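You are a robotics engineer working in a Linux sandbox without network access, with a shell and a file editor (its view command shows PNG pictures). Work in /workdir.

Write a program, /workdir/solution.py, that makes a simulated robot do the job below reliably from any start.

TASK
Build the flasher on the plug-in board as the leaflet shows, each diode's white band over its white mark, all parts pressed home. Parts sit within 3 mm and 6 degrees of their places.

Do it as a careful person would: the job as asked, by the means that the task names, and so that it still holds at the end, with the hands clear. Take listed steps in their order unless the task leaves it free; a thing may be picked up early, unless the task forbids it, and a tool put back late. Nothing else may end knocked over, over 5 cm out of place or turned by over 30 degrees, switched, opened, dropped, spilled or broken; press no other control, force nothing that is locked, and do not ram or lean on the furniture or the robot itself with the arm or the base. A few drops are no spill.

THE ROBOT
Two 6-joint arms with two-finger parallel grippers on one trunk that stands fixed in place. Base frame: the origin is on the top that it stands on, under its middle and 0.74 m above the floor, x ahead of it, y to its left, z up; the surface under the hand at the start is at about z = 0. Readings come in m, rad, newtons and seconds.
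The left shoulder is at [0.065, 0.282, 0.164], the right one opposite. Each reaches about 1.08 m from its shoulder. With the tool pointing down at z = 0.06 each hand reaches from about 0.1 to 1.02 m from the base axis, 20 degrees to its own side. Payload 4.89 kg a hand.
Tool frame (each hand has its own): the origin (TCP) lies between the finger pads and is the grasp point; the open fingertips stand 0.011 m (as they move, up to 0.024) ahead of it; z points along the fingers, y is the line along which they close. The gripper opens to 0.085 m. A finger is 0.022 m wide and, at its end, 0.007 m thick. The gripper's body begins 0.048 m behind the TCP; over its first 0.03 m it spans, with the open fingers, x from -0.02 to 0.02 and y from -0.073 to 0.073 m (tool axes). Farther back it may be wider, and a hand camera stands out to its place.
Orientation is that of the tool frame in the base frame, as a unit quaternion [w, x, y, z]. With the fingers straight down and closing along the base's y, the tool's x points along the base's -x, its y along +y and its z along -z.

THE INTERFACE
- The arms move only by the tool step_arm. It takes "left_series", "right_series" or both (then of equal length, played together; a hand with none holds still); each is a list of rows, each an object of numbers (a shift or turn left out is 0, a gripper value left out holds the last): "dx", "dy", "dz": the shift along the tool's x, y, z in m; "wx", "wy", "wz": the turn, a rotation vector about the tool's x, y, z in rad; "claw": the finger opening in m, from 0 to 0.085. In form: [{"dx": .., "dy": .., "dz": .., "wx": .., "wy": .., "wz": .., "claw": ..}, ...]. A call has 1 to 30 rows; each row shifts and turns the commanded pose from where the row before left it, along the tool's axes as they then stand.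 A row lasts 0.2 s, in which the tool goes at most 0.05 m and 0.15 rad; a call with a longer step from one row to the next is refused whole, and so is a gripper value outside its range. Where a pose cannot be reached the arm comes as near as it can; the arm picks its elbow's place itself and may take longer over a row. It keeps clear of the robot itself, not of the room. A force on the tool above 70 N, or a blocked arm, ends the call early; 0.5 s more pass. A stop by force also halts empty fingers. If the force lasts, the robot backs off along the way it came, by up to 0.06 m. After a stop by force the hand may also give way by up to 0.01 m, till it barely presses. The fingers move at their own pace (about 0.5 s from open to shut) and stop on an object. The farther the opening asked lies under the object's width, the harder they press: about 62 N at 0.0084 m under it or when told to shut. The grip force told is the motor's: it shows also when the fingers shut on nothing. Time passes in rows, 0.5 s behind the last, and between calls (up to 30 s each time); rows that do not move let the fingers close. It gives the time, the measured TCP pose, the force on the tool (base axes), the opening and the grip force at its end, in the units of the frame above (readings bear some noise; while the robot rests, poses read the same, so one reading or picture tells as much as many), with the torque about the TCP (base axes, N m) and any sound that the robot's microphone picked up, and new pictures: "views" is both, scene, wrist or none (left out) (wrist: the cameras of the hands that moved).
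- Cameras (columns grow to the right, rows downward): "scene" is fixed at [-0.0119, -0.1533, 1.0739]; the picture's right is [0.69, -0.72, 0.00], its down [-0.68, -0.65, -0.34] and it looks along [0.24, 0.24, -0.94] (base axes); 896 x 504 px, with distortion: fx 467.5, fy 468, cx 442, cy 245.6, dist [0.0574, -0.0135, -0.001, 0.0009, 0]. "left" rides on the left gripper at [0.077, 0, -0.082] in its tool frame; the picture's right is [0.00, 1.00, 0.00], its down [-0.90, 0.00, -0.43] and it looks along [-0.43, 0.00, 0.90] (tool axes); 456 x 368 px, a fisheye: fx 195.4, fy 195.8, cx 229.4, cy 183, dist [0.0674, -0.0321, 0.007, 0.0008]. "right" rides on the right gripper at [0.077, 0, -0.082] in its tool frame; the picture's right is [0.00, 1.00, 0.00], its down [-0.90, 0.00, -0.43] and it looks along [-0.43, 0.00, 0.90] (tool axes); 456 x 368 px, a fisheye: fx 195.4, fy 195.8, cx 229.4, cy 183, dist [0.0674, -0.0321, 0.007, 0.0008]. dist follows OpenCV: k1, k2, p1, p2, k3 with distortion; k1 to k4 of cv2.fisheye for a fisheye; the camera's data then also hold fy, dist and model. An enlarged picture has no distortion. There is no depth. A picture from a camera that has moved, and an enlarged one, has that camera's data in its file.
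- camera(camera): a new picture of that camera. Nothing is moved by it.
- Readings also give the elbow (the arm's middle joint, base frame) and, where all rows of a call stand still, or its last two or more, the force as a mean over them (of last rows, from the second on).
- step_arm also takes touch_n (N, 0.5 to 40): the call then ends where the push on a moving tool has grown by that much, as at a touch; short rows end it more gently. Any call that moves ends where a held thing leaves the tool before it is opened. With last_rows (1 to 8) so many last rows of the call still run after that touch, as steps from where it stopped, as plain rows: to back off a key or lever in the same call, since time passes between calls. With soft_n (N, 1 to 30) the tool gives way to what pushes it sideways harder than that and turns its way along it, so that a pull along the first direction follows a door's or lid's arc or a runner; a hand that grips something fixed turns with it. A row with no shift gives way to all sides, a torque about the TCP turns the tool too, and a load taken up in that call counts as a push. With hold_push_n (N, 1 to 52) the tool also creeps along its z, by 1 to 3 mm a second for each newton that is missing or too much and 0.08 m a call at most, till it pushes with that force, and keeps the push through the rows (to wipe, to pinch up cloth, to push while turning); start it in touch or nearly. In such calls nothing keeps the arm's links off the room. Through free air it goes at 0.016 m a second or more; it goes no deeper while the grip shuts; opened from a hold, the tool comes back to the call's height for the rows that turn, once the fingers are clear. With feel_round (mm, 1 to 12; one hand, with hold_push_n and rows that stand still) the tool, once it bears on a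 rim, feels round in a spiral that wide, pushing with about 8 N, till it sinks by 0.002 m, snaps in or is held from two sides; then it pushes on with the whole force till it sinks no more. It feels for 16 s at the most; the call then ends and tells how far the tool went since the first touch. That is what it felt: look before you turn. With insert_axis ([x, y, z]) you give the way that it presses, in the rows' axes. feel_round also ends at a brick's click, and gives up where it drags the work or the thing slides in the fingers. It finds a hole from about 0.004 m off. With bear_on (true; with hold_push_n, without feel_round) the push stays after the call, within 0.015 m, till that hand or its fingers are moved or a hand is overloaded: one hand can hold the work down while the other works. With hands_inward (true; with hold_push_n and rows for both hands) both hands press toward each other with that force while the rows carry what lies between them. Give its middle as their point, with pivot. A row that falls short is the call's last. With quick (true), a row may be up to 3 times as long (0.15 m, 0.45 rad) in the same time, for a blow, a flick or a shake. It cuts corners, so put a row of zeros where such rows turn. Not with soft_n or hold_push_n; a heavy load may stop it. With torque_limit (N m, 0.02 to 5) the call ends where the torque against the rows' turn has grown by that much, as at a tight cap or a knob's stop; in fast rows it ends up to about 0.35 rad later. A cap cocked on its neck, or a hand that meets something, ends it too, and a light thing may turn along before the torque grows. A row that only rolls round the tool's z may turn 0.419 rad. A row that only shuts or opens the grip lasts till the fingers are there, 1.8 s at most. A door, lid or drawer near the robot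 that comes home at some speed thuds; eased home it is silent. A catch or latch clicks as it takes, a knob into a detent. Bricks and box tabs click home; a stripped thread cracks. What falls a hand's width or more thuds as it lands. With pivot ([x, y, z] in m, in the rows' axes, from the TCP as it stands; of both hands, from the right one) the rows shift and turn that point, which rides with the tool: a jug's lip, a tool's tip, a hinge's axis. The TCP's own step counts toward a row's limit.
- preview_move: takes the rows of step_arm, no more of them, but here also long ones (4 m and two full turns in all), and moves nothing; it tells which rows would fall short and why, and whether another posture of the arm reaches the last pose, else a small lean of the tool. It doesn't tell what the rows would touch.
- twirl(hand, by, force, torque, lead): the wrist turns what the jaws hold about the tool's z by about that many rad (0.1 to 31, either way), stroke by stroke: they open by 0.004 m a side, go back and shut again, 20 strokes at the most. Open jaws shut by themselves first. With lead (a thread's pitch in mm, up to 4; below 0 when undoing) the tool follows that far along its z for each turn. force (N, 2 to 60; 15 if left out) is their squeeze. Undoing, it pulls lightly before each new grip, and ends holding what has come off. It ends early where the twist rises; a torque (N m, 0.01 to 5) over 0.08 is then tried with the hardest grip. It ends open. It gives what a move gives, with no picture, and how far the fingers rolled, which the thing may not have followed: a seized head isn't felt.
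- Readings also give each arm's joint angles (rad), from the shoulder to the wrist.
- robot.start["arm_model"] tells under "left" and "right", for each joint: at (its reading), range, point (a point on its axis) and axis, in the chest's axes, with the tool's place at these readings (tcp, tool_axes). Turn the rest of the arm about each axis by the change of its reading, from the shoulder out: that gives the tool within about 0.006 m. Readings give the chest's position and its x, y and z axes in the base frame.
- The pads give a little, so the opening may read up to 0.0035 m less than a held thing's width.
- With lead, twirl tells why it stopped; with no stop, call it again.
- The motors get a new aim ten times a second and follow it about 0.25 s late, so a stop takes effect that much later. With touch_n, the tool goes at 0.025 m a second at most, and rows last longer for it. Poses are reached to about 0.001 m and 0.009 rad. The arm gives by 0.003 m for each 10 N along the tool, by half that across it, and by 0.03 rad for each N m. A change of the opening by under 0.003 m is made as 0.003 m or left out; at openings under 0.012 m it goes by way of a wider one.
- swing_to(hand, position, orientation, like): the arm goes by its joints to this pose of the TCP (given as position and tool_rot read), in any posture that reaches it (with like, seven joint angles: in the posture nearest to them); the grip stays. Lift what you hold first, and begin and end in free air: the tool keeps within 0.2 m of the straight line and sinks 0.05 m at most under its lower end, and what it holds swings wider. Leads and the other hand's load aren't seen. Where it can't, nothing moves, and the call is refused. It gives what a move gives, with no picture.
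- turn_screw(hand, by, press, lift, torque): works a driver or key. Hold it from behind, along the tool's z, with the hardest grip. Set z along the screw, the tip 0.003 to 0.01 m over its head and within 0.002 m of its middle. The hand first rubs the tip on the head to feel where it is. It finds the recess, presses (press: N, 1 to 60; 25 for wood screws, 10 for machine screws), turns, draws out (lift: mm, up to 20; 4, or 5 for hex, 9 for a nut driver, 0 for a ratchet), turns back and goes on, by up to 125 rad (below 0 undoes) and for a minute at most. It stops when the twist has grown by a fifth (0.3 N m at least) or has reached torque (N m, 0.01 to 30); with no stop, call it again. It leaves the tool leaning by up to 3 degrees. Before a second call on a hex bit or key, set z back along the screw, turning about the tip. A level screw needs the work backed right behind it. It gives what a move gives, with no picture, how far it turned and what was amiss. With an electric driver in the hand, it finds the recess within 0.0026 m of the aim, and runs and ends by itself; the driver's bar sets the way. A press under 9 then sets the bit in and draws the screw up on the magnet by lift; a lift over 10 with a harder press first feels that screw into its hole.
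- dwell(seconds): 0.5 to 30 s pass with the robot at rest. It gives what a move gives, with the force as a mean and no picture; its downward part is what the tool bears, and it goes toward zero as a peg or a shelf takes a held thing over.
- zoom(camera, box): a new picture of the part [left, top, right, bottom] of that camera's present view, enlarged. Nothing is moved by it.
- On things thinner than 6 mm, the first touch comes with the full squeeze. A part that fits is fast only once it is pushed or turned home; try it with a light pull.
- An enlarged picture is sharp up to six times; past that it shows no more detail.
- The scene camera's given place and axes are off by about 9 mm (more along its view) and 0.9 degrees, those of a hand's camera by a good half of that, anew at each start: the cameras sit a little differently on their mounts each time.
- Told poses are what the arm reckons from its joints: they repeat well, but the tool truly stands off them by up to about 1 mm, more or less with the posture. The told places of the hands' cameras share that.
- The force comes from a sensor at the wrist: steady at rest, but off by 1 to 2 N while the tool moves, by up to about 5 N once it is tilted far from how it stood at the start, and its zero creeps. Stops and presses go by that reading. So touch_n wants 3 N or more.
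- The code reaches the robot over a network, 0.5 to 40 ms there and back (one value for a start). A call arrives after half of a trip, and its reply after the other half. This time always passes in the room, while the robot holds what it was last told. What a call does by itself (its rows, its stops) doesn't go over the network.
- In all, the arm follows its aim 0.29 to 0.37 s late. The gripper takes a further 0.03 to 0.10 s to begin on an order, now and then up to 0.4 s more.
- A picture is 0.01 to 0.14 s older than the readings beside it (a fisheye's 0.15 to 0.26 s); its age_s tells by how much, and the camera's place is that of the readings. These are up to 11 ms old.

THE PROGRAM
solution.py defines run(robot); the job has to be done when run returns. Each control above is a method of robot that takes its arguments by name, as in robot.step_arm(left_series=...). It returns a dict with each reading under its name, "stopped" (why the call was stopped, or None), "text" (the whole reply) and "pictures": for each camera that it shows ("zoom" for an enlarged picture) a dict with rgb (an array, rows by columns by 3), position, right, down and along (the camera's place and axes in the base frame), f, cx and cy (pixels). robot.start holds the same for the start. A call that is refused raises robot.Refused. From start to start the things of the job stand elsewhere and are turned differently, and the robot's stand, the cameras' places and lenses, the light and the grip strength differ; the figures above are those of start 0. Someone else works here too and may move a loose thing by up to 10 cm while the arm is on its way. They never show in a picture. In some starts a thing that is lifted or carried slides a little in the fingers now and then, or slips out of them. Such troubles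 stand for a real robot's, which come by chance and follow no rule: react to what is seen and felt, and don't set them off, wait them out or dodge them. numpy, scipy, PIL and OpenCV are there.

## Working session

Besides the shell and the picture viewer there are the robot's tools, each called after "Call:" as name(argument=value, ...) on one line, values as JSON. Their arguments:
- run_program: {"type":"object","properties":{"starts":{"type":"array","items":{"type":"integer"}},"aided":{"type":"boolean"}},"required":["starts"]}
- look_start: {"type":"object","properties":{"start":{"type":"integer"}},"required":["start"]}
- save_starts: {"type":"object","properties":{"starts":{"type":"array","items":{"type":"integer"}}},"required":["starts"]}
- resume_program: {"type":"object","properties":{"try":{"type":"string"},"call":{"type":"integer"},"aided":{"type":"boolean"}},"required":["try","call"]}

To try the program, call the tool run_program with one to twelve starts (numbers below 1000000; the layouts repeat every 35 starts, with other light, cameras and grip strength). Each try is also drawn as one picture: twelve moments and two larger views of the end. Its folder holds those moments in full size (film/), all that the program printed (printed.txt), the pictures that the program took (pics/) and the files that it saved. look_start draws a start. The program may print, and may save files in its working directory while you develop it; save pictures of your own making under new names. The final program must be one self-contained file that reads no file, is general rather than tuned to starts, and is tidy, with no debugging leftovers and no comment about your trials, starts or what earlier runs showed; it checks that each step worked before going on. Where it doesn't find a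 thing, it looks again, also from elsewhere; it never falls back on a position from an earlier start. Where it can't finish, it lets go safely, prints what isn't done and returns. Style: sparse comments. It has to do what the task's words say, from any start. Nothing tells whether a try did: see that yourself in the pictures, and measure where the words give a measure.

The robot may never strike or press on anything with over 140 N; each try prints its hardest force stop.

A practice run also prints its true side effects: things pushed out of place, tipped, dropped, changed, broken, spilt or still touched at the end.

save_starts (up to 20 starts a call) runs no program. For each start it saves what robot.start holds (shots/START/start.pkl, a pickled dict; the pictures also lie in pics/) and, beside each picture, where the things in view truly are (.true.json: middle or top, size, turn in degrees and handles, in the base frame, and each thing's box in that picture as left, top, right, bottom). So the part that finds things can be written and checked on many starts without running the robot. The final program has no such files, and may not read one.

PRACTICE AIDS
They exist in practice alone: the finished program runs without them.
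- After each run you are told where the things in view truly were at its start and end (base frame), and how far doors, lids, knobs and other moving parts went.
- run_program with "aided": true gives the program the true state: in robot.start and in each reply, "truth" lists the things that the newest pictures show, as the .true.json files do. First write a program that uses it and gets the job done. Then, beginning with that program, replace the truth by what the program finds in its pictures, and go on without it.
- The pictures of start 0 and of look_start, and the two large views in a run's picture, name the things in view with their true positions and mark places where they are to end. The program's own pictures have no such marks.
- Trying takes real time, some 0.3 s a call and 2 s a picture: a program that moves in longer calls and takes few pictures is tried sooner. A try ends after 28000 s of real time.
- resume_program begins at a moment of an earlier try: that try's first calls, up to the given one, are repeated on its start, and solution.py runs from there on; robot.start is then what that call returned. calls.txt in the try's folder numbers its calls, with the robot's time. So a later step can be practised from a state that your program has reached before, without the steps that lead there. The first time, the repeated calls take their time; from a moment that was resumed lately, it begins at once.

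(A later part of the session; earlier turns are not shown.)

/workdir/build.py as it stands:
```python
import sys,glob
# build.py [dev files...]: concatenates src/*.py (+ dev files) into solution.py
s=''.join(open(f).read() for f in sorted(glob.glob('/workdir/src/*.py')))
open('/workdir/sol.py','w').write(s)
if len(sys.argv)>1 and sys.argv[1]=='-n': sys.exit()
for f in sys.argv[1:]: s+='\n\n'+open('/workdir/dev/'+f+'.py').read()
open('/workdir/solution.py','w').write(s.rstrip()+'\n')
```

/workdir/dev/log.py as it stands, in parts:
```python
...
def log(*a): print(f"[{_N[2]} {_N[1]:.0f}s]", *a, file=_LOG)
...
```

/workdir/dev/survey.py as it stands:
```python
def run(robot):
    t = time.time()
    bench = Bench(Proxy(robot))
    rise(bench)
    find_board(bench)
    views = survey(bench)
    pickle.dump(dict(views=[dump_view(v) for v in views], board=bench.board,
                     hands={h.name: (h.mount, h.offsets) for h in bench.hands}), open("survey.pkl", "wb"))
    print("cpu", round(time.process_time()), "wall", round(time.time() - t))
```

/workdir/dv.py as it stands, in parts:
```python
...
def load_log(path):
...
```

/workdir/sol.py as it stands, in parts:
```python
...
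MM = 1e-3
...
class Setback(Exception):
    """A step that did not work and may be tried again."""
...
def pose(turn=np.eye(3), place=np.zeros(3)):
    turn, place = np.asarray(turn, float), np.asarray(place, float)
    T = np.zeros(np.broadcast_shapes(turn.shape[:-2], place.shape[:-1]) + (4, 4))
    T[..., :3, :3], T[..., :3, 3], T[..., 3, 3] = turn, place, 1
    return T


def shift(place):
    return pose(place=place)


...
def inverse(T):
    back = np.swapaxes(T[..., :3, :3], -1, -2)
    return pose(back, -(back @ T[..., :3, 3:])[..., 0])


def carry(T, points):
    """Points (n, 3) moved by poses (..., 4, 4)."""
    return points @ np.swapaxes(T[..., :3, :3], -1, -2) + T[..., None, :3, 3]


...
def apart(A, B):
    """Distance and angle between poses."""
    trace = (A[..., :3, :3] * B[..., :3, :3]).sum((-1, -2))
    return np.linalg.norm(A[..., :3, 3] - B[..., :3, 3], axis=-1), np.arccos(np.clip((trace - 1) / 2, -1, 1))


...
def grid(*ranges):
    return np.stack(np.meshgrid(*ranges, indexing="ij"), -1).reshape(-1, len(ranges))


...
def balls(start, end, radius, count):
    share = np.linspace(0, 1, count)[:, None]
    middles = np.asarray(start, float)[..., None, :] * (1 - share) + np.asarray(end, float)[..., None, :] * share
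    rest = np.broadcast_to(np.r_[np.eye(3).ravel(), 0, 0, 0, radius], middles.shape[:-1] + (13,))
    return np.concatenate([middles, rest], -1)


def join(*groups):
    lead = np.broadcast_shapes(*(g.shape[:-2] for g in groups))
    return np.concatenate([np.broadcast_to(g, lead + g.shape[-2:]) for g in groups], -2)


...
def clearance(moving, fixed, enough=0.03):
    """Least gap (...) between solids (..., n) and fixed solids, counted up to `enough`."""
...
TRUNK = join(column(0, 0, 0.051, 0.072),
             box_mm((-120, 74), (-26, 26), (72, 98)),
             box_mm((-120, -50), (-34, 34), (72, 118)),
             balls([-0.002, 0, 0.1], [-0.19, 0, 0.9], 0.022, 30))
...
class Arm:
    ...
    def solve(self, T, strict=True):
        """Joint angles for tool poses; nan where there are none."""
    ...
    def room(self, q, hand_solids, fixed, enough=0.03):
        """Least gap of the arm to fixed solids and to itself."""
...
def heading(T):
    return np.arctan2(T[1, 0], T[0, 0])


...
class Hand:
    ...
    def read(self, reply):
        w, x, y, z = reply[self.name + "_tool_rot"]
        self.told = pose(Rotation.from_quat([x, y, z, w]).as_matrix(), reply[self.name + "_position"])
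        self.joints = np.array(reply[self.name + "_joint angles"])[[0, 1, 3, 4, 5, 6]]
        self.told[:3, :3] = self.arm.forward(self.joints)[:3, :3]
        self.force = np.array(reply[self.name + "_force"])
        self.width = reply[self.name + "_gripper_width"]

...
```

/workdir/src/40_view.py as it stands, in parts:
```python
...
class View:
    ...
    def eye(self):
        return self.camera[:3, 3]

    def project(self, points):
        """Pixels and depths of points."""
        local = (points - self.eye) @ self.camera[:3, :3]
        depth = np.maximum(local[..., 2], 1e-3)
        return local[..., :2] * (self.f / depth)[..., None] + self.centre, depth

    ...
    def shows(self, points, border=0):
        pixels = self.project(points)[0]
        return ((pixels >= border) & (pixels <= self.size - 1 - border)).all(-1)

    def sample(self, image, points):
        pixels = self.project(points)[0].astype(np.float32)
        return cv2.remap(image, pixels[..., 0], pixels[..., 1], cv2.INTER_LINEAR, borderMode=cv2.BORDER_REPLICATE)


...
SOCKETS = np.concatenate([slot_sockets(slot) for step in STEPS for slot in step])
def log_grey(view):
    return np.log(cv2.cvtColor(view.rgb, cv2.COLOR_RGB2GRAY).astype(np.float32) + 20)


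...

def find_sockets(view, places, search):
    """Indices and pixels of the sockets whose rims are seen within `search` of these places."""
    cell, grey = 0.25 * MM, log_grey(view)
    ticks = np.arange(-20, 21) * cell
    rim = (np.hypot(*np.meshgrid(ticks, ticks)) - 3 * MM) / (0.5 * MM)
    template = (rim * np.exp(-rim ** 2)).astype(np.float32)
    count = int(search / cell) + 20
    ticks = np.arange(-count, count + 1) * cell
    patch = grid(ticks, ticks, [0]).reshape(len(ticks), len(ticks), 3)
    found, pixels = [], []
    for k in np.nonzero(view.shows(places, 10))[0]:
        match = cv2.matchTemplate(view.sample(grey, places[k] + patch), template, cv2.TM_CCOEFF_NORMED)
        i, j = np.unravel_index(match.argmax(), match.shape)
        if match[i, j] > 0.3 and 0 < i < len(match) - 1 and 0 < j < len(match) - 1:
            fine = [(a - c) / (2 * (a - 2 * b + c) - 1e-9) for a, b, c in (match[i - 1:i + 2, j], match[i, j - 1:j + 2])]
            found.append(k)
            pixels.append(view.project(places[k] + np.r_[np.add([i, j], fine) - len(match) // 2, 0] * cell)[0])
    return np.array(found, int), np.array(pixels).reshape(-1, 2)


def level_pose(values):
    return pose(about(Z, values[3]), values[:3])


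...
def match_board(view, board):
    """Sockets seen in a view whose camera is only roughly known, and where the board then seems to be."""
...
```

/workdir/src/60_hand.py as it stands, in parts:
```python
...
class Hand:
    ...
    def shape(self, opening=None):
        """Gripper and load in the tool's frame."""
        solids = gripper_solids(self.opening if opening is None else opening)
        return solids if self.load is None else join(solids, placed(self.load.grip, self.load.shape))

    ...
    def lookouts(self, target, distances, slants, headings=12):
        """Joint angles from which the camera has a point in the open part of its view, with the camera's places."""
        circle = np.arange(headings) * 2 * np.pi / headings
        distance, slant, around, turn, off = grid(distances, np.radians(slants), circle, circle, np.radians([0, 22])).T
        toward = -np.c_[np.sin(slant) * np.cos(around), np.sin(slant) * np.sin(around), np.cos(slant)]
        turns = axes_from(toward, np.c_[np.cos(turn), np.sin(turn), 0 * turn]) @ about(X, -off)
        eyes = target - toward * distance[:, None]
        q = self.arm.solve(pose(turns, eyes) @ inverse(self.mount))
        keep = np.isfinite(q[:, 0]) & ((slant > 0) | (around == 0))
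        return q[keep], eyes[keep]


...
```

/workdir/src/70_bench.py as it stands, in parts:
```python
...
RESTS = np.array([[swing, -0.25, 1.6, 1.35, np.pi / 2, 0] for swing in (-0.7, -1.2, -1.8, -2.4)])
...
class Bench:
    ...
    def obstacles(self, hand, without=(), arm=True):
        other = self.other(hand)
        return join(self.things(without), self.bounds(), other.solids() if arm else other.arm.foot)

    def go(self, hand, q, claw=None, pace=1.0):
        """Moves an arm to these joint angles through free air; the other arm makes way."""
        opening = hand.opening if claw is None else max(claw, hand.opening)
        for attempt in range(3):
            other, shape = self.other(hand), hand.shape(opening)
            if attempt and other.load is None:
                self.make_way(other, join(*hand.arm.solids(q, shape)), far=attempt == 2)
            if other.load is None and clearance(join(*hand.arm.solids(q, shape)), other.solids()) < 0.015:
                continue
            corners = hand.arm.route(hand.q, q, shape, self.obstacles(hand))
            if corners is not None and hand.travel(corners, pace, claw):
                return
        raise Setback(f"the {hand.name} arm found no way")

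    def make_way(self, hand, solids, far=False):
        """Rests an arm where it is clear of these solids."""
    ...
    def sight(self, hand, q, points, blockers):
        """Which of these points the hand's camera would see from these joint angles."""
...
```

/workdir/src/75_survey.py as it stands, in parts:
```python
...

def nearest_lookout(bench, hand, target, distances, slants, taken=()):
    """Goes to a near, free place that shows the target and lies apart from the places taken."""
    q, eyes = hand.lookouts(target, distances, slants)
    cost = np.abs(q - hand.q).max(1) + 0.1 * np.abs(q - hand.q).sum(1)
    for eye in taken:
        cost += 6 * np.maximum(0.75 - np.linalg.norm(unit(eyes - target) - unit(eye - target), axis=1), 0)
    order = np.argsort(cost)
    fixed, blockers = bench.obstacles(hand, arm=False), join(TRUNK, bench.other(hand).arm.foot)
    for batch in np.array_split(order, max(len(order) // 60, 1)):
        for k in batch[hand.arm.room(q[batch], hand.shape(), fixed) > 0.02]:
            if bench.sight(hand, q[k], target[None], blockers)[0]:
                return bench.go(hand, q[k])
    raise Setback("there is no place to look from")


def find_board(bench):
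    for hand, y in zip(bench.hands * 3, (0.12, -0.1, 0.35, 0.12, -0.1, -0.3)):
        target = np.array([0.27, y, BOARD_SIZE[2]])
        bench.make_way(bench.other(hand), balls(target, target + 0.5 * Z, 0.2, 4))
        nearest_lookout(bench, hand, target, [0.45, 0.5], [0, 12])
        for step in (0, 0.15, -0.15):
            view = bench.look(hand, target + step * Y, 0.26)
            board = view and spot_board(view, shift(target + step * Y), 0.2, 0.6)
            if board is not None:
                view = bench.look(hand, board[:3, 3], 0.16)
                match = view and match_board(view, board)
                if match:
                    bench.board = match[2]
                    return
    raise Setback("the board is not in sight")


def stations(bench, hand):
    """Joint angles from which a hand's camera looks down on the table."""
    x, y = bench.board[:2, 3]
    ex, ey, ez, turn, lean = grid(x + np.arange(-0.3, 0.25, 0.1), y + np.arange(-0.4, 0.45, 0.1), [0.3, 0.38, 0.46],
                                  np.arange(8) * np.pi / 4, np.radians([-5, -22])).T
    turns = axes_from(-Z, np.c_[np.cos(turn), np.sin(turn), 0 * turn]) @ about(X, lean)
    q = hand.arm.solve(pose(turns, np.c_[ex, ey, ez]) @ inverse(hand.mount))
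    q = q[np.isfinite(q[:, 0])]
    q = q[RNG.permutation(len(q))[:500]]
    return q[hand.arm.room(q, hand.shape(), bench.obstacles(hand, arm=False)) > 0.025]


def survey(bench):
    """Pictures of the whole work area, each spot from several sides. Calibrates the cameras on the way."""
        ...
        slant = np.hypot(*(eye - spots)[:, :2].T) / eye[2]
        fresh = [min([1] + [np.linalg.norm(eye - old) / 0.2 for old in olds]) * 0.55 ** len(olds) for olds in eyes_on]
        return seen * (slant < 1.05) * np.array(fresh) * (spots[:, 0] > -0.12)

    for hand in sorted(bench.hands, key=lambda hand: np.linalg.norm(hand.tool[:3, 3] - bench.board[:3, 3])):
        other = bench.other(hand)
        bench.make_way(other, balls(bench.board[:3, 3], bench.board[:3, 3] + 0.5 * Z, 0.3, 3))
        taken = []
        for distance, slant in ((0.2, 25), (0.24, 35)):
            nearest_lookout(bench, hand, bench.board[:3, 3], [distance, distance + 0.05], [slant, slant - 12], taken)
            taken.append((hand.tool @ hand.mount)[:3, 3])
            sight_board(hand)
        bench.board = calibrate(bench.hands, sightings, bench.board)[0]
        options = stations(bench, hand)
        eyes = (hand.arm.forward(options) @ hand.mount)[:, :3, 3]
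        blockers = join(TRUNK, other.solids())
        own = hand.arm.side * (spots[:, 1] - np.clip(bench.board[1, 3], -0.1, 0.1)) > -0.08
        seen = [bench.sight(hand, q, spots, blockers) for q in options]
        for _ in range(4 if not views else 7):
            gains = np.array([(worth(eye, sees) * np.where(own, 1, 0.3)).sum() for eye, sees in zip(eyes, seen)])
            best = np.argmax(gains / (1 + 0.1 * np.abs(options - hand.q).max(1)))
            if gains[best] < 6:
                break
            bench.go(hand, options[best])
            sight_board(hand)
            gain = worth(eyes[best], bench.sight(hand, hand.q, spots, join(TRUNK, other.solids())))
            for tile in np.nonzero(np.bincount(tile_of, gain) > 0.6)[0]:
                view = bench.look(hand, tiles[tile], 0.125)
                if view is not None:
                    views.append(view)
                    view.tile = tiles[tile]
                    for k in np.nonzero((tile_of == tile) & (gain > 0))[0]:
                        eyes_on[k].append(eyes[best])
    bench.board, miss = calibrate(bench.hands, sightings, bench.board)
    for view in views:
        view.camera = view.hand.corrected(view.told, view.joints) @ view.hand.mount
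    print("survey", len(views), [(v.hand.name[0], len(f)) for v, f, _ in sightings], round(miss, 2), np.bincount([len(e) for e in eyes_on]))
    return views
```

View /workdir/v/a.png

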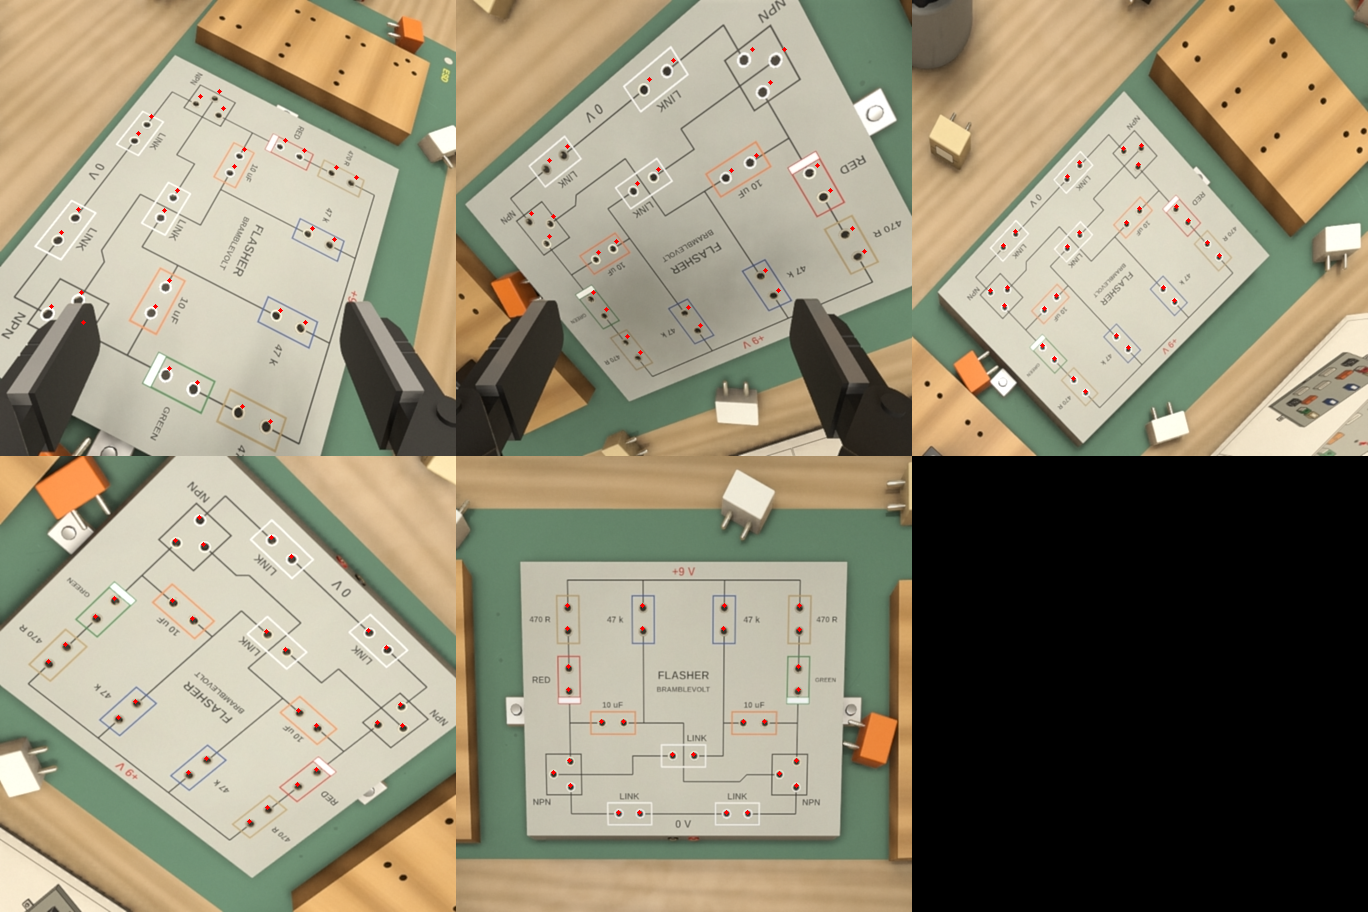

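```bash
cd /workdir && python3 - <<'E'
s=open('src/40_view.py').read()
a=s.index('def find_sockets'); b=s.index('def level_pose')
s=s[:a]+'''def find_sockets(view, places, search):
    """Indices and pixels of the sockets whose rims are seen within `search` of these places."""
    cell, grey = 0.25 * MM, log_grey(view)
    count = int(search / cell) + 20
    ticks = np.arange(-count, count + 1) * cell
    patch = grid(ticks, ticks, [0]).reshape(len(ticks), len(ticks), 3)
    radii = np.hypot(*np.mgrid[-20:21, -20:21]) * cell
    found, pixels = [], []
    for k in np.nonzero(view.shows(places, 10))[0]:
        rim = (radii - 2.7 * MM) / max(0.9 * MM, 1.6 * view.project(places[k])[1] / view.f)
        template = (rim * np.exp(-rim ** 2)).astype(np.float32)
        match = cv2.matchTemplate(view.sample(grey, places[k] + patch), template, cv2.TM_CCOEFF_NORMED)
        i, j = np.unravel_index(match.argmax(), match.shape)
        if match[i, j] > 0.4 and 0 < i < len(match) - 1 and 0 < j < len(match) - 1:
            fine = [(a - c) / (2 * (a - 2 * b + c) - 1e-9) for a, b, c in (match[i - 1:i + 2, j], match[i, j - 1:j + 2])]
            found.append(k)
            pixels.append(view.project(places[k] + np.r_[np.add([i, j], fine) - len(match) // 2, 0] * cell)[0])
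    return np.array(found, int), np.array(pixels).reshape(-1, 2)


'''+s[b:]
open('src/40_view.py','w').write(s)
E
python3 build.py -n; cat > t1.py <<'E'
from dv import *
import sys
for run in ('013_start18','013_start4'):
  L=load_log('runs/'+run); board=shift([.33,-.06 if '18' in run else .34,.0225])
  for e in L:
    if e['kind']=='view' and e['by']=='sight_board':
        v=e['view']; m=match_board(v,board)
        if m:
            r=v.project(carry(m[2],SOCKETS[m[0]]))[0]-m[1]
            print(v.hand,v.eye.round(2),v.f,len(m[0]),(m[2][:3,3]*1e3).round(1),np.abs(r).mean().round(2))
        else: print(v.hand,'none')
E
python3 t1.py
```

```text
left [ 0.31 -0.01  0.26] 341.0 28 [339.3 -60.3  16.4] 0.21
left [ 0.27 -0.17  0.21] 237.0 28 [338.4 -64.4  18.6] 0.17
left [0.33 0.04 0.46] 625.4 28 [330.4 -59.4  21.8] 0.04
left [0.23 0.24 0.46] 686.5 24 [330.6 -59.3  21.5] 0.08
left [ 0.33 -0.16  0.46] 574.7 28 [330.  -59.8  22.2] 0.04
left [ 0.53 -0.06  0.46] 706.0 28 [330.5 -60.6  22.3] 0.07
right [ 0.33 -0.17  0.25] 344.6 27 [329.2 -64.1  16.4] 0.23
right [0.28 0.02 0.24] 325.1 28 [332.7 -66.2  20.9] 0.18
right [ 0.43 -0.36  0.46] 379.1 28 [331.  -60.7  19.9] 0.06
right [ 0.13 -0.26  0.46] 731.0 28 [330.9 -58.9  22.2] 0.11
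right [ 0.13 -0.06  0.46] 482.6 28 [329.9 -59.7  19.6] 0.08
left [0.28 0.25 0.26] 342.0 27 [333.6 338.4  31.9] 0.13
left [0.33 0.44 0.25] 238.1 28 [329.3 345.8  30.2] 0.15
left [0.43 0.44 0.46] 538.3 28 [333.3 340.2  21.7] 0.06
left [0.33 0.24 0.46] 580.7 28 [333.4 337.9  21.7] 0.04
left [0.23 0.44 0.46] 614.8 28 [332.6 337.6  22. ] 0.04
left [0.13 0.24 0.46] 507.4 28 [333.3 337.5  22.4] 0.04
right [0.33 0.23 0.25] 251.7 28 [331.4 336.9  24.4] 0.24
```

```bash
cd /workdir && python3 - <<'E'
s=open('src/60_hand.py').read()
s=s.replace('''        """Joint angles from which the camera has a point in the open part of its view, with the camera's places."""''','''        """Joint angles from which the camera has a point in the open part of its view, with the camera's poses."""''')
s=s.replace('''        eyes = target - toward * distance[:, None]
        q = self.arm.solve(pose(turns, eyes) @ inverse(self.mount))''','''        cameras = pose(turns, target - toward * distance[:, None])
        q = self.arm.solve(cameras @ inverse(self.mount))''').replace("return q[keep], eyes[keep]","return q[keep], cameras[keep]")
open('src/60_hand.py','w').write(s)

s=open('src/70_bench.py').read()
s=s.replace('''    def go(self''','''    def room(self, hand, q, shape, without=(), enough=0.03):
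        """Least gaps of an arm at these joint angles, once the other one has made way."""
        gaps, other = hand.arm.room(q, shape, self.obstacles(hand, without, arm=False), enough), self.other(hand)
        solids = join(*hand.arm.solids(np.atleast_2d(q), shape))
        return np.minimum(gaps, np.max([clearance(solids, other.solids(rest), enough) for rest in RESTS], 0))

    def go(self''')
s+='''    def lookout(self, hand, points, distances, slants, penalty=None, blockers=TRUNK):
        """Takes the camera to a near, free place from which it sees most of these points."""
        q, cameras = hand.lookouts(points.mean(0), distances, slants)
        cost = np.abs(q - hand.q).max(1) + 0.1 * np.abs(q - hand.q).sum(1) + (penalty(cameras) if penalty else 0)
        order, other, options = np.argsort(cost), self.other(hand), []
        for batch in np.array_split(order, max(len(order) // 40, 1)):
            if len(batch) and (len(options) < 3 or cost[batch[0]] < min(options)[0]):
                for k in batch[self.room(hand, q[batch], hand.shape()) > 0.018]:
                    share = self.sight(hand, q[k], points, join(blockers, other.arm.foot)).mean()
                    if share > 0.3:
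                        options.append((cost[k] + 5 * (1 - share), k))
        for _, k in sorted(options)[:3]:
            self.clear_of(other, join(balls(points.mean(0), cameras[k, :3, 3], 0.04, 6), hand.solids(q[k])))
            try:
                return self.go(hand, q[k])
            except Setback:
                continue
        raise Setback("there is no place to look from")

    def clear_of(self, hand, solids):
        if clearance(hand.solids()[len(hand.arm.foot):], solids) < 0.02:
            self.make_way(hand, solids)


'''
s=s.replace("        return view\n\n\n    def lookout","        return view\n\n    def lookout")
open('src/70_bench.py','w').write(s)

s=open('src/75_survey.py').read()
a=s.index('def nearest_lookout'); b=s.index('def find_board')
s=s[:a]+s[b:]
s=s.replace("nearest_lookout(bench, hand, target, [0.45, 0.5], [0, 12])","bench.lookout(hand, target[None], [0.45, 0.5], [0, 12])")
s=s.replace('''        for distance, slant in ((0.2, 25), (0.24, 35)):
            nearest_lookout(bench, hand, bench.board[:3, 3], [distance, distance + 0.05], [slant, slant - 12], taken)
            taken.append((hand.tool @ hand.mount)[:3, 3])
''','''        for distance in (0.26, 0.2, 0.2):
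            bench.lookout(hand, carry(bench.board, SOCKETS[::4]), [distance, distance + 0.05], [20, 32],
                          lambda cameras: sum(4 * np.maximum(1.9 - apart(cameras, old)[1], 0) for old in taken))
            taken.append(hand.tool @ hand.mount)
''')
s=s.replace("return q[hand.arm.room(q, hand.shape(), bench.obstacles(hand, arm=False)) > 0.025]","return q[bench.room(hand, q, hand.shape()) > 0.025]")
s=s.replace('''            bench.go(hand, options[best])
''','''            try:
                bench.go(hand, options[best])
            except Setback:
                seen[best] = seen[best] & False
                continue
''')
s=s.replace('''print("survey", len(views), [(v.hand.name[0], len(f)) for v, f, _ in sightings], round(miss, 2), np.bincount([len(e) for e in eyes_on]))''','''print("survey", len(views), "".join(v.hand.name[0] for v, f, _ in sightings), round(miss, 2), bench.board[:3, 3], heading(bench.board), np.bincount([len(e) for e in eyes_on]))''')
open('src/75_survey.py','w').write(s)
E
python3 build.py log survey; python3 -c "import sol"
```

```text
(no output)
```

Call:
run_program(starts=[4,23,0,6,18,22,24,13,9,31])

```text
start 4: the program ran to its end; ended at 86 s after 117 calls; force stops 0; side effects: none; picture: runs/014_start4/film.png
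truly, at the start (base frame, m): white link plug middle [0.384, 0.714, 0.009], turned 84.0 degrees; beige resistor middle [0.144, 0.53, 0.009], turned 131.0 degrees; red diode middle [0.179, 0.344, 0.009], turned -112.0 degrees; orange capacitor middle [0.498, 0.492, 0.009], turned 134.0 degrees; blue resistor middle [0.416, 0.506, 0.009], turned -87.0 degrees; white link plug middle [0.1, 0.612, 0.009], turned -77.0 degrees; black transistor middle [0.275, 0.767, 0.015], turned 53.0 degrees; orange capacitor middle [0.494, 0.257, 0.009], turned 108.0 degrees; blue resistor middle [0.283, 0.172, 0.009], turned 119.0 degrees; green diode middle [0.236, -0.068, 0.009], turned -52.0 degrees; white link plug middle [0.101, 0.115, 0.009], turned -5.0 degrees; beige resistor middle [0.128, -0.019, 0.009], turned -113.0 degrees; black transistor middle [0.463, 0.185, 0.015], turned -171.0 degrees; parts holder middle [0.33, 0.09, 0.01], turned -90.0 degrees; flasher leaflet middle [0.658, 0.307, 0.133], turned -88.0 degrees; parts case middle [0.135, 1.065, 0.009], turned -94.0 degrees
truly, at the end (base frame, m): white link plug middle [0.384, 0.714, 0.009], turned 84.0 degrees; beige resistor middle [0.144, 0.53, 0.009], turned 131.0 degrees; red diode middle [0.179, 0.344, 0.009], turned -112.0 degrees; orange capacitor middle [0.498, 0.492, 0.009], turned 134.0 degrees; blue resistor middle [0.416, 0.506, 0.009], turned -87.0 degrees; white link plug middle [0.1, 0.612, 0.009], turned -77.0 degrees; black transistor middle [0.275, 0.767, 0.015], turned 53.0 degrees; orange capacitor middle [0.494, 0.257, 0.009], turned 108.0 degrees; blue resistor middle [0.283, 0.172, 0.009], turned 119.0 degrees; green diode middle [0.236, -0.068, 0.009], turned -52.0 degrees; white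 link plug middle [0.101, 0.115, 0.009], turned -5.0 degrees; beige resistor middle [0.128, -0.019, 0.009], turned -113.0 degrees; black transistor middle [0.463, 0.185, 0.015], turned -171.0 degrees; parts holder middle [0.33, 0.09, 0.01], turned -90.0 degrees
survey 82 lllllllrrrrr 0.09 [0.3303 0.3393 0.0219] -8.217037834405771e-05 [ 8 10 16 44 34 68]
cpu 10 wall 158

start 23: the program ran to its end; ended at 88 s after 122 calls; force stops 0; side effects: none; picture: runs/014_start23/film.png
truly, at the start (base frame, m): white link plug middle [0.372, 0.297, 0.009], turned -77.0 degrees; beige resistor middle [0.294, 0.104, 0.016], turned 0.0 degrees; red diode middle [0.105, -0.004, 0.009], turned 5.0 degrees; orange capacitor middle [0.33, 0.101, 0.009], turned 180.0 degrees; blue resistor middle [0.255, 0.331, 0.009], turned 35.0 degrees; white link plug middle [0.398, 0.107, 0.009], turned -90.0 degrees; black transistor middle [0.442, 0.073, 0.015], turned -173.0 degrees; orange capacitor middle [0.117, -0.193, 0.009], turned -82.0 degrees; blue resistor middle [0.051, -0.218, 0.009], turned -89.0 degrees; green diode middle [0.099, -0.103, 0.009], turned -146.0 degrees; white link plug middle [0.441, -0.182, 0.009], turned -74.0 degrees; beige resistor middle [0.355, -0.22, 0.009], turned -26.0 degrees; black transistor middle [0.303, -0.223, 0.016], turned -25.0 degrees; flasher leaflet middle [0.585, -0.062, 0.133], turned -91.0 degrees; parts holder middle [0.28, 0.19, 0.01], turned -90.0 degrees
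truly, at the end (base frame, m): white link plug middle [0.372, 0.297, 0.009], turned -77.0 degrees; beige resistor middle [0.294, 0.104, 0.016], turned 0.0 degrees; red diode middle [0.105, -0.004, 0.009], turned 5.0 degrees; orange capacitor middle [0.33, 0.101, 0.009], turned 180.0 degrees; blue resistor middle [0.255, 0.331, 0.009], turned 35.0 degrees; white link plug middle [0.398, 0.107, 0.009], turned -90.0 degrees; black transistor middle [0.442, 0.073, 0.015], turned -173.0 degrees; orange capacitor middle [0.117, -0.193, 0.009], turned -82.0 degrees; blue resistor middle [0.051, -0.218, 0.009], turned -89.0 degrees; green diode middle [0.099, -0.103, 0.009], turned -146.0 degrees; white link plug middle [0.441, -0.182, 0.009], turned -74.0 degrees; beige resistor middle [0.355, -0.22, 0.009], turned -26.0 degrees; black transistor middle [0.303, -0.223, 0.016], turned -25.0 degrees; parts holder middle [0.28, -0.31, 0.01], turned -90.0 degrees; teal kit box right lid wing middle [-0.001, 0.843, 0.002], turned to 0.0 degrees (shut 90.0, open 0.0)
truly, parts that move: teal kit box right lid wing turns from 90 (shut) to 0 (open) degrees: 0 at the start, 0 to 0 on the way, 0 at the end
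survey 86 lllllllrrrrrr 0.09 [ 0.2808 -0.0602  0.0224] 0.0010549045506281461 [13  6 13 34 56 49  9]
cpu 11 wall 177

start 0: the program ran to its end; ended at 93 s after 133 calls; force stops 0; side effects: none; picture: runs/014_start0/film.png
truly, at the start (base frame, m): white link plug middle [0.186, 0.359, 0.009], turned 96.0 degrees; beige resistor middle [0.395, 0.113, 0.009], turned 117.0 degrees; red diode middle [0.089, 0.205, 0.009], turned 109.0 degrees; orange capacitor middle [0.074, 0.15, 0.009], turned -90.0 degrees; blue resistor middle [0.267, 0.396, 0.009], turned 157.0 degrees; white link plug middle [0.398, -0.055, 0.009], turned -107.0 degrees; black transistor middle [0.392, 0.025, 0.015], turned 68.0 degrees; orange capacitor middle [0.403, -0.281, 0.009], turned 124.0 degrees; blue resistor middle [0.089, -0.149, 0.009], turned 23.0 degrees; green diode middle [0.072, 0.085, 0.009], turned 175.0 degrees; white link plug middle [0.001, -0.217, 0.009], turned 46.0 degrees; beige resistor middle [0.313, -0.171, 0.021], turned 135.0 degrees; black transistor middle [0.349, -0.381, 0.015], turned -38.0 degrees; flasher leaflet middle [0.544, -0.017, 0.133], turned -87.0 degrees; parts holder middle [0.23, 0.24, 0.01], turned -90.0 degrees; parts holder middle [0.23, -0.26, 0.01], turned -90.0 degrees
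truly, at the end (base frame, m): white link plug middle [0.186, 0.359, 0.009], turned 96.0 degrees; beige resistor middle [0.395, 0.113, 0.009], turned 117.0 degrees; red diode middle [0.089, 0.205, 0.009], turned 109.0 degrees; orange capacitor middle [0.074, 0.15, 0.009], turned -90.0 degrees; blue resistor middle [0.267, 0.396, 0.009], turned 157.0 degrees; white link plug middle [0.398, -0.055, 0.009], turned -107.0 degrees; black transistor middle [0.392, 0.025, 0.015], turned 68.0 degrees; orange capacitor middle [0.403, -0.281, 0.009], turned 124.0 degrees; blue resistor middle [0.089, -0.149, 0.009], turned 23.0 degrees; green diode middle [0.072, 0.085, 0.009], turned 175.0 degrees; white link plug middle [0.001, -0.217, 0.009], turned 46.0 degrees; beige resistor middle [0.313, -0.171, 0.021], turned 135.0 degrees; black transistor middle [0.349, -0.381, 0.015], turned -38.0 degrees; parts holder middle [0.23, -0.26, 0.01], turned -90.0 degrees; teal kit box right lid wing middle [-0.051, 0.893, 0.002], turned to 0.0 degrees (shut 90.0, open 0.0); parts case middle [0.035, 0.715, 0.009], turned -94.0 degrees
truly, parts that move: teal kit box right lid wing turns from 90 (shut) to 0 (open) degrees: 0 at the start, 0 to 0 on the way, 0 at the end
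survey 94 lllllllrrrrrrr 0.08 [ 0.2296 -0.0097  0.0218] -0.0002857073537792331 [13  9 17 21 41 67 12]
cpu 11 wall 177

start 6: the program ran to its end; ended at 87 s after 131 calls; force stops 0; side effects: none; picture: runs/014_start6/film.png
truly, at the start (base frame, m): white link plug middle [0.581, 0.35, 0.009], turned 35.0 degrees; beige resistor middle [0.484, 0.374, 0.009], turned -150.0 degrees; red diode middle [0.231, 0.397, 0.009], turned -112.0 degrees; orange capacitor middle [0.362, 0.439, 0.009], turned 104.0 degrees; blue resistor middle [0.509, 0.186, 0.021], turned 163.0 degrees; white link plug middle [0.096, 0.043, 0.009], turned -165.0 degrees; black transistor middle [0.489, 0.287, 0.015], turned -10.0 degrees; orange capacitor middle [0.162, -0.102, 0.009], turned -119.0 degrees; blue resistor middle [0.492, -0.105, 0.009], turned -67.0 degrees; green diode middle [0.139, -0.308, 0.009], turned -73.0 degrees; white link plug middle [0.225, -0.351, 0.009], turned 18.0 degrees; beige resistor middle [0.104, -0.212, 0.009], turned -52.0 degrees; black transistor middle [0.486, -0.196, 0.015], turned 55.0 degrees; flasher leaflet middle [0.641, 0.076, 0.133], turned -88.0 degrees; parts holder middle [0.33, 0.29, 0.01], turned -90.0 degrees; parts holder middle [0.33, -0.21, 0.01], turned -90.0 degrees
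truly, at the end (base frame, m): white link plug middle [0.581, 0.35, 0.009], turned 35.0 degrees; beige resistor middle [0.484, 0.374, 0.009], turned -150.0 degrees; red diode middle [0.231, 0.397, 0.009], turned -112.0 degrees; orange capacitor middle [0.362, 0.439, 0.009], turned 104.0 degrees; blue resistor middle [0.509, 0.186, 0.021], turned 163.0 degrees; white link plug middle [0.096, 0.043, 0.009], turned -165.0 degrees; black transistor middle [0.489, 0.287, 0.015], turned -10.0 degrees; orange capacitor middle [0.162, -0.102, 0.009], turned -119.0 degrees; blue resistor middle [0.492, -0.105, 0.009], turned -67.0 degrees; green diode middle [0.139, -0.308, 0.009], turned -73.0 degrees; white link plug middle [0.225, -0.351, 0.009], turned 18.0 degrees; beige resistor middle [0.104, -0.212, 0.009], turned -52.0 degrees; black transistor middle [0.486, -0.196, 0.015], turned 55.0 degrees; parts holder middle [0.33, -0.21, 0.01], turned -90.0 degrees
truly, parts that move: teal kit box lid flap turns from 90 (shut) to 0 (open) degrees: 0 at the start, 0 to 0 on the way, 0 at the end; teal kit box left lid wing turns from 90 (shut) to 0 (open) degrees: 0 at the start, 0 to 0 on the way, 0 at the end
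survey 95 lllllllrrrrrr 0.08 [0.3304 0.0401 0.0221] 0.0011251892855583773 [12  6  8 24 39 68 14  9]
cpu 12 wall 170

start 18: the program ran to its end; ended at 91 s after 130 calls; force stops 0; side effects: none; picture: runs/014_start18/film.png
truly, at the start (base frame, m): white link plug middle [0.189, 0.274, 0.009], turned -123.0 degrees; beige resistor middle [0.109, -0.068, 0.009], turned 105.0 degrees; red diode middle [0.338, 0.349, 0.009], turned -153.0 degrees; orange capacitor middle [0.411, 0.297, 0.009], turned 107.0 degrees; blue resistor middle [0.23, 0.331, 0.009], turned -4.0 degrees; white link plug middle [0.494, 0.148, 0.009], turned -129.0 degrees; black transistor middle [0.145, 0.179, 0.015], turned -77.0 degrees; orange capacitor middle [0.302, -0.225, 0.013], turned -13.0 degrees; blue resistor middle [0.08, -0.207, 0.009], turned 44.0 degrees; green diode middle [0.349, -0.423, 0.009], turned -28.0 degrees; white link plug middle [0.496, -0.112, 0.009], turned 62.0 degrees; beige resistor middle [0.509, -0.258, 0.009], turned 93.0 degrees; black transistor middle [0.347, -0.339, 0.026], turned -88.0 degrees; flasher leaflet middle [0.658, -0.091, 0.133], turned -88.0 degrees; parts holder middle [0.33, 0.19, 0.01], turned -90.0 degrees; parts holder middle [0.315, -0.309, 0.01], turned -88.0 degrees
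truly, at the end (base frame, m): white link plug middle [0.189, 0.274, 0.009], turned -123.0 degrees; beige resistor middle [0.109, -0.068, 0.009], turned 105.0 degrees; red diode middle [0.338, 0.349, 0.009], turned -153.0 degrees; orange capacitor middle [0.411, 0.297, 0.009], turned 107.0 degrees; blue resistor middle [0.23, 0.331, 0.009], turned -4.0 degrees; white link plug middle [0.494, 0.148, 0.009], turned -129.0 degrees; black transistor middle [0.145, 0.179, 0.015], turned -77.0 degrees; orange capacitor middle [0.302, -0.225, 0.013], turned -13.0 degrees; blue resistor middle [0.08, -0.207, 0.009], turned 44.0 degrees; green diode middle [0.349, -0.423, 0.009], turned -28.0 degrees; white link plug middle [0.496, -0.112, 0.009], turned 62.0 degrees; beige resistor middle [0.509, -0.258, 0.009], turned 93.0 degrees; black transistor middle [0.347, -0.339, 0.026], turned -88.0 degrees; parts holder middle [0.315, -0.309, 0.01], turned -88.0 degrees; teal kit box right lid wing middle [0.049, 0.843, 0.002], turned to 0.0 degrees (shut 90.0, open 0.0); teal kit box lid flap middle [0.15, 0.745, 0.002], turned to 0.0 degrees (shut 90.0, open 0.0)
truly, parts that move: teal kit box left lid wing turns from 90 (shut) to 0 (open) degrees: 0 at the start, 0 to 0 on the way, 0 at the end; teal kit box lid turns from 90 (shut) to 0 (open) degrees: 0 at the start, 0 to 0 on the way, 0 at the end; teal kit box lid flap turns from 90 (shut) to 0 (open) degrees: 0 at the start, 0 to 0 on the way, 0 at the end; teal kit box right lid wing turns from 90 (shut) to 0 (open) degrees: 0 at the start, 0 to 0 on the way, 0 at the end
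survey 93 lllllllrrrrrr 0.13 [ 0.3308 -0.0598  0.0216] 0.0002173768015810275 [11  2  9 32 47 61 18]
cpu 12 wall 180

start 22: the program ran to its end; ended at 91 s after 133 calls; force stops 0; side effects: none; picture: runs/014_start22/film.png
truly, at the start (base frame, m): white link plug middle [0.158, 0.009, 0.009], turned -34.0 degrees; beige resistor middle [0.245, 0.419, 0.009], turned -108.0 degrees; red diode middle [0.363, 0.415, 0.009], turned -111.0 degrees; orange capacitor middle [0.37, 0.208, 0.019], turned 36.0 degrees; blue resistor middle [0.483, 0.208, 0.009], turned 12.0 degrees; white link plug middle [0.056, 0.26, 0.009], turned 83.0 degrees; black transistor middle [0.485, -0.006, 0.015], turned -48.0 degrees; orange capacitor middle [0.488, -0.185, 0.009], turned -130.0 degrees; blue resistor middle [0.255, -0.13, 0.009], turned 62.0 degrees; green diode middle [0.363, -0.341, 0.009], turned 128.0 degrees; white link plug middle [0.457, -0.12, 0.009], turned -134.0 degrees; beige resistor middle [0.076, -0.236, 0.009], turned -2.0 degrees; black transistor middle [0.223, -0.331, 0.015], turned -61.0 degrees; flasher leaflet middle [0.642, 0.023, 0.133], turned -89.0 degrees; horseshoe core middle [0.43, -0.645, 0.036], turned -86.0 degrees; thumb nut middle [0.305, -0.58, 0.007], turned -90.0 degrees
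truly, at the end (base frame, m): white link plug middle [0.158, 0.009, 0.009], turned -34.0 degrees; beige resistor middle [0.245, 0.419, 0.009], turned -108.0 degrees; red diode middle [0.363, 0.415, 0.009], turned -111.0 degrees; orange capacitor middle [0.37, 0.208, 0.019], turned 36.0 degrees; blue resistor middle [0.483, 0.208, 0.009], turned 12.0 degrees; white link plug middle [0.056, 0.26, 0.009], turned 83.0 degrees; black transistor middle [0.485, -0.006, 0.015], turned -48.0 degrees; orange capacitor middle [0.488, -0.185, 0.009], turned -130.0 degrees; blue resistor middle [0.255, -0.13, 0.009], turned 62.0 degrees; green diode middle [0.363, -0.341, 0.009], turned 128.0 degrees; white link plug middle [0.457, -0.12, 0.009], turned -134.0 degrees; beige resistor middle [0.076, -0.236, 0.009], turned -2.0 degrees; black transistor middle [0.223, -0.331, 0.015], turned -61.0 degrees; parts holder middle [0.33, 0.29, 0.01], turned -90.0 degrees
survey 96 lllllllrrrrrr 0.09 [0.3292 0.0394 0.0215] -3.104087337360195e-05 [12  0  3 29 59 70  7]
cpu 11 wall 167

start 24: the program ran to its end; ended at 84 s after 138 calls; force stops 0; side effects: none; picture: runs/014_start24/film.png
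truly, at the start (base frame, m): white link plug middle [0.281, 0.203, 0.009], turned 84.0 degrees; beige resistor middle [0.541, 0.292, 0.009], turned -79.0 degrees; red diode middle [0.24, 0.394, 0.009], turned 53.0 degrees; orange capacitor middle [0.196, 0.133, 0.009], turned 0.0 degrees; blue resistor middle [0.499, 0.026, 0.009], turned 122.0 degrees; white link plug middle [0.239, 0.204, 0.009], turned 89.0 degrees; black transistor middle [0.35, 0.199, 0.016], turned -2.0 degrees; orange capacitor middle [0.094, -0.083, 0.009], turned 176.0 degrees; blue resistor middle [0.502, -0.088, 0.009], turned -90.0 degrees; green diode middle [0.384, -0.126, 0.009], turned -94.0 degrees; white link plug middle [0.185, -0.214, 0.009], turned -128.0 degrees; beige resistor middle [0.469, -0.359, 0.009], turned -76.0 degrees; black transistor middle [0.496, -0.169, 0.015], turned 48.0 degrees; flasher leaflet middle [0.652, 0.01, 0.133], turned -94.0 degrees; parts holder middle [0.33, 0.29, 0.01], turned -90.0 degrees; parts holder middle [0.33, -0.21, 0.01], turned -90.0 degrees
truly, at the end (base frame, m): white link plug middle [0.281, 0.203, 0.009], turned 84.0 degrees; beige resistor middle [0.541, 0.292, 0.009], turned -79.0 degrees; red diode middle [0.24, 0.394, 0.009], turned 53.0 degrees; orange capacitor middle [0.196, 0.133, 0.009], turned 0.0 degrees; blue resistor middle [0.499, 0.026, 0.009], turned 122.0 degrees; white link plug middle [0.239, 0.204, 0.009], turned 89.0 degrees; black transistor middle [0.35, 0.199, 0.016], turned -2.0 degrees; orange capacitor middle [0.094, -0.083, 0.009], turned 176.0 degrees; blue resistor middle [0.502, -0.088, 0.009], turned -90.0 degrees; green diode middle [0.384, -0.126, 0.009], turned -94.0 degrees; white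 link plug middle [0.185, -0.214, 0.009], turned -128.0 degrees; beige resistor middle [0.469, -0.359, 0.009], turned -76.0 degrees; black transistor middle [0.496, -0.169, 0.015], turned 48.0 degrees; parts holder middle [0.33, -0.21, 0.01], turned -90.0 degrees
survey 100 lllllllrrrrrrr 0.17 [0.3296 0.0402 0.0212] 0.0006972153738307124 [12  1  8 20 51 64 23  1]
cpu 12 wall 174

start 13: the program ran to its end; ended at 101 s after 140 calls; force stops 0; side effects: none; picture: runs/014_start13/film.png
truly, at the start (base frame, m): white link plug middle [0.252, 0.429, 0.009], turned 64.0 degrees; beige resistor middle [0.487, 0.09, 0.009], turned 82.0 degrees; red diode middle [0.172, 0.032, 0.009], turned -83.0 degrees; orange capacitor middle [0.419, 0.407, 0.009], turned 97.0 degrees; blue resistor middle [0.076, 0.067, 0.009], turned 85.0 degrees; white link plug middle [0.182, 0.263, 0.009], turned -47.0 degrees; black transistor middle [0.348, 0.21, 0.018], turned 54.0 degrees; orange capacitor middle [0.058, -0.147, 0.009], turned 121.0 degrees; blue resistor middle [0.154, -0.054, 0.009], turned -109.0 degrees; green diode middle [0.242, -0.328, 0.009], turned 172.0 degrees; white link plug middle [0.39, -0.313, 0.009], turned -165.0 degrees; beige resistor middle [0.232, -0.124, 0.009], turned 96.0 degrees; black transistor middle [0.436, -0.123, 0.015], turned -14.0 degrees; flasher leaflet middle [0.636, -0.011, 0.133], turned -86.0 degrees; parts holder middle [0.33, 0.29, 0.01], turned -90.0 degrees; parts holder middle [0.33, -0.21, 0.01], turned -90.0 degrees
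truly, at the end (base frame, m): white link plug middle [0.252, 0.429, 0.009], turned 64.0 degrees; beige resistor middle [0.487, 0.09, 0.009], turned 82.0 degrees; red diode middle [0.172, 0.032, 0.009], turned -83.0 degrees; orange capacitor middle [0.419, 0.407, 0.009], turned 97.0 degrees; blue resistor middle [0.076, 0.067, 0.009], turned 85.0 degrees; white link plug middle [0.182, 0.263, 0.009], turned -47.0 degrees; black transistor middle [0.348, 0.21, 0.018], turned 54.0 degrees; orange capacitor middle [0.058, -0.147, 0.009], turned 121.0 degrees; blue resistor middle [0.154, -0.054, 0.009], turned -109.0 degrees; green diode middle [0.242, -0.328, 0.009], turned 172.0 degrees; white link plug middle [0.39, -0.313, 0.009], turned -165.0 degrees; beige resistor middle [0.232, -0.124, 0.009], turned 96.0 degrees; black transistor middle [0.436, -0.123, 0.015], turned -14.0 degrees; flasher leaflet middle [0.636, -0.011, 0.133], turned -86.0 degrees; parts holder middle [0.33, -0.21, 0.01], turned -90.0 degrees
truly, parts that move: teal kit box left lid wing turns from 90 (shut) to 0 (open) degrees: 0 at the start, 0 to 0 on the way, 0 at the end; teal kit box lid flap turns from 90 (shut) to 0 (open) degrees: 0 at the start, 0 to 0 on the way, 0 at the end
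survey 99 lllllllrrrrrrrr 0.11 [0.3296 0.0395 0.0213] -0.001124124758284494 [13  2  4 20 41 75 25]
cpu 12 wall 178

start 9: the program ran to its end; ended at 89 s after 130 calls; force stops 0; side effects: none; picture: runs/014_start9/film.png
truly, at the start (base frame, m): white link plug middle [0.494, 0.217, 0.009], turned -125.0 degrees; beige resistor middle [0.514, 0.329, 0.009], turned -19.0 degrees; red diode middle [0.32, 0.394, 0.009], turned -68.0 degrees; orange capacitor middle [0.23, 0.209, 0.009], turned 145.0 degrees; blue resistor middle [0.479, 0.104, 0.009], turned -107.0 degrees; black transistor middle [0.35, 0.203, 0.019], turned 22.0 degrees; orange capacitor middle [0.075, -0.092, 0.009], turned -10.0 degrees; blue resistor middle [0.145, 0.097, 0.009], turned -18.0 degrees; green diode middle [0.168, -0.293, 0.009], turned -64.0 degrees; white link plug middle [0.144, -0.02, 0.009], turned 136.0 degrees; beige resistor middle [0.469, -0.104, 0.009], turned -12.0 degrees; black transistor middle [0.252, -0.362, 0.015], turned 127.0 degrees; flasher leaflet middle [0.646, 0.061, 0.133], turned -93.0 degrees; parts holder middle [0.323, 0.295, 0.01], turned -93.0 degrees; parts holder middle [0.33, -0.21, 0.01], turned -90.0 degrees
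truly, at the end (base frame, m): white link plug middle [0.494, 0.217, 0.009], turned -125.0 degrees; beige resistor middle [0.514, 0.329, 0.009], turned -19.0 degrees; red diode middle [0.32, 0.394, 0.009], turned -68.0 degrees; orange capacitor middle [0.23, 0.209, 0.009], turned 145.0 degrees; blue resistor middle [0.479, 0.104, 0.009], turned -107.0 degrees; white link plug middle [0.224, 0.415, 0.009], turned 46.0 degrees; black transistor middle [0.35, 0.203, 0.019], turned 22.0 degrees; orange capacitor middle [0.075, -0.092, 0.009], turned -10.0 degrees; blue resistor middle [0.145, 0.097, 0.009], turned -18.0 degrees; green diode middle [0.168, -0.293, 0.009], turned -64.0 degrees; white link plug middle [0.144, -0.02, 0.009], turned 136.0 degrees; beige resistor middle [0.469, -0.104, 0.009], turned -12.0 degrees; black transistor middle [0.252, -0.362, 0.015], turned 127.0 degrees
survey 91 lllllllrrrrrrr 0.12 [0.3298 0.0397 0.0218] -0.0006043847992356237 [12  1 10 17 62 67 11]
cpu 12 wall 170

start 31: the program ran to its end; ended at 94 s after 138 calls; force stops 0; side effects: none; picture: runs/014_start31/film.png
truly, at the start (base frame, m): white link plug middle [0.475, 0.184, 0.009], turned 102.0 degrees; beige resistor middle [0.172, 0.319, 0.009], turned 102.0 degrees; red diode middle [0.322, 0.326, 0.009], turned 150.0 degrees; orange capacitor middle [0.361, 0.159, 0.009], turned 91.0 degrees; blue resistor middle [0.608, 0.244, 0.009], turned 172.0 degrees; white link plug middle [0.474, 0.118, 0.009], turned 45.0 degrees; black transistor middle [0.162, 0.091, 0.015], turned 8.0 degrees; orange capacitor middle [0.505, -0.232, 0.009], turned 121.0 degrees; blue resistor middle [0.331, -0.17, 0.026], turned -90.0 degrees; green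 diode middle [0.098, -0.249, 0.009], turned 39.0 degrees; white link plug middle [0.153, 0.015, 0.009], turned -84.0 degrees; beige resistor middle [0.151, -0.155, 0.009], turned 155.0 degrees; black transistor middle [0.467, -0.04, 0.015], turned -170.0 degrees; flasher leaflet middle [0.656, -0.041, 0.133], turned -89.0 degrees; parts holder middle [0.33, 0.24, 0.01], turned -90.0 degrees; parts holder middle [0.33, -0.26, 0.01], turned -90.0 degrees
truly, at the end (base frame, m): white link plug middle [0.475, 0.184, 0.009], turned 102.0 degrees; beige resistor middle [0.172, 0.319, 0.009], turned 102.0 degrees; red diode middle [0.322, 0.326, 0.009], turned 150.0 degrees; orange capacitor middle [0.361, 0.159, 0.009], turned 91.0 degrees; blue resistor middle [0.608, 0.244, 0.009], turned 172.0 degrees; white link plug middle [0.474, 0.118, 0.009], turned 45.0 degrees; black transistor middle [0.162, 0.091, 0.015], turned 8.0 degrees; orange capacitor middle [0.505, -0.232, 0.009], turned 121.0 degrees; blue resistor middle [0.331, -0.17, 0.026], turned -90.0 degrees; green diode middle [0.098, -0.249, 0.009], turned 39.0 degrees; white link plug middle [0.153, 0.015, 0.009], turned -84.0 degrees; beige resistor middle [0.151, -0.155, 0.009], turned 155.0 degrees; black transistor middle [0.467, -0.04, 0.015], turned -170.0 degrees
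survey 99 lllllllrrrrrrr 0.13 [ 0.3301 -0.0105  0.0218] 0.0007520704305671174 [12  0  2 26 41 83 15  1]
cpu 12 wall 190
```

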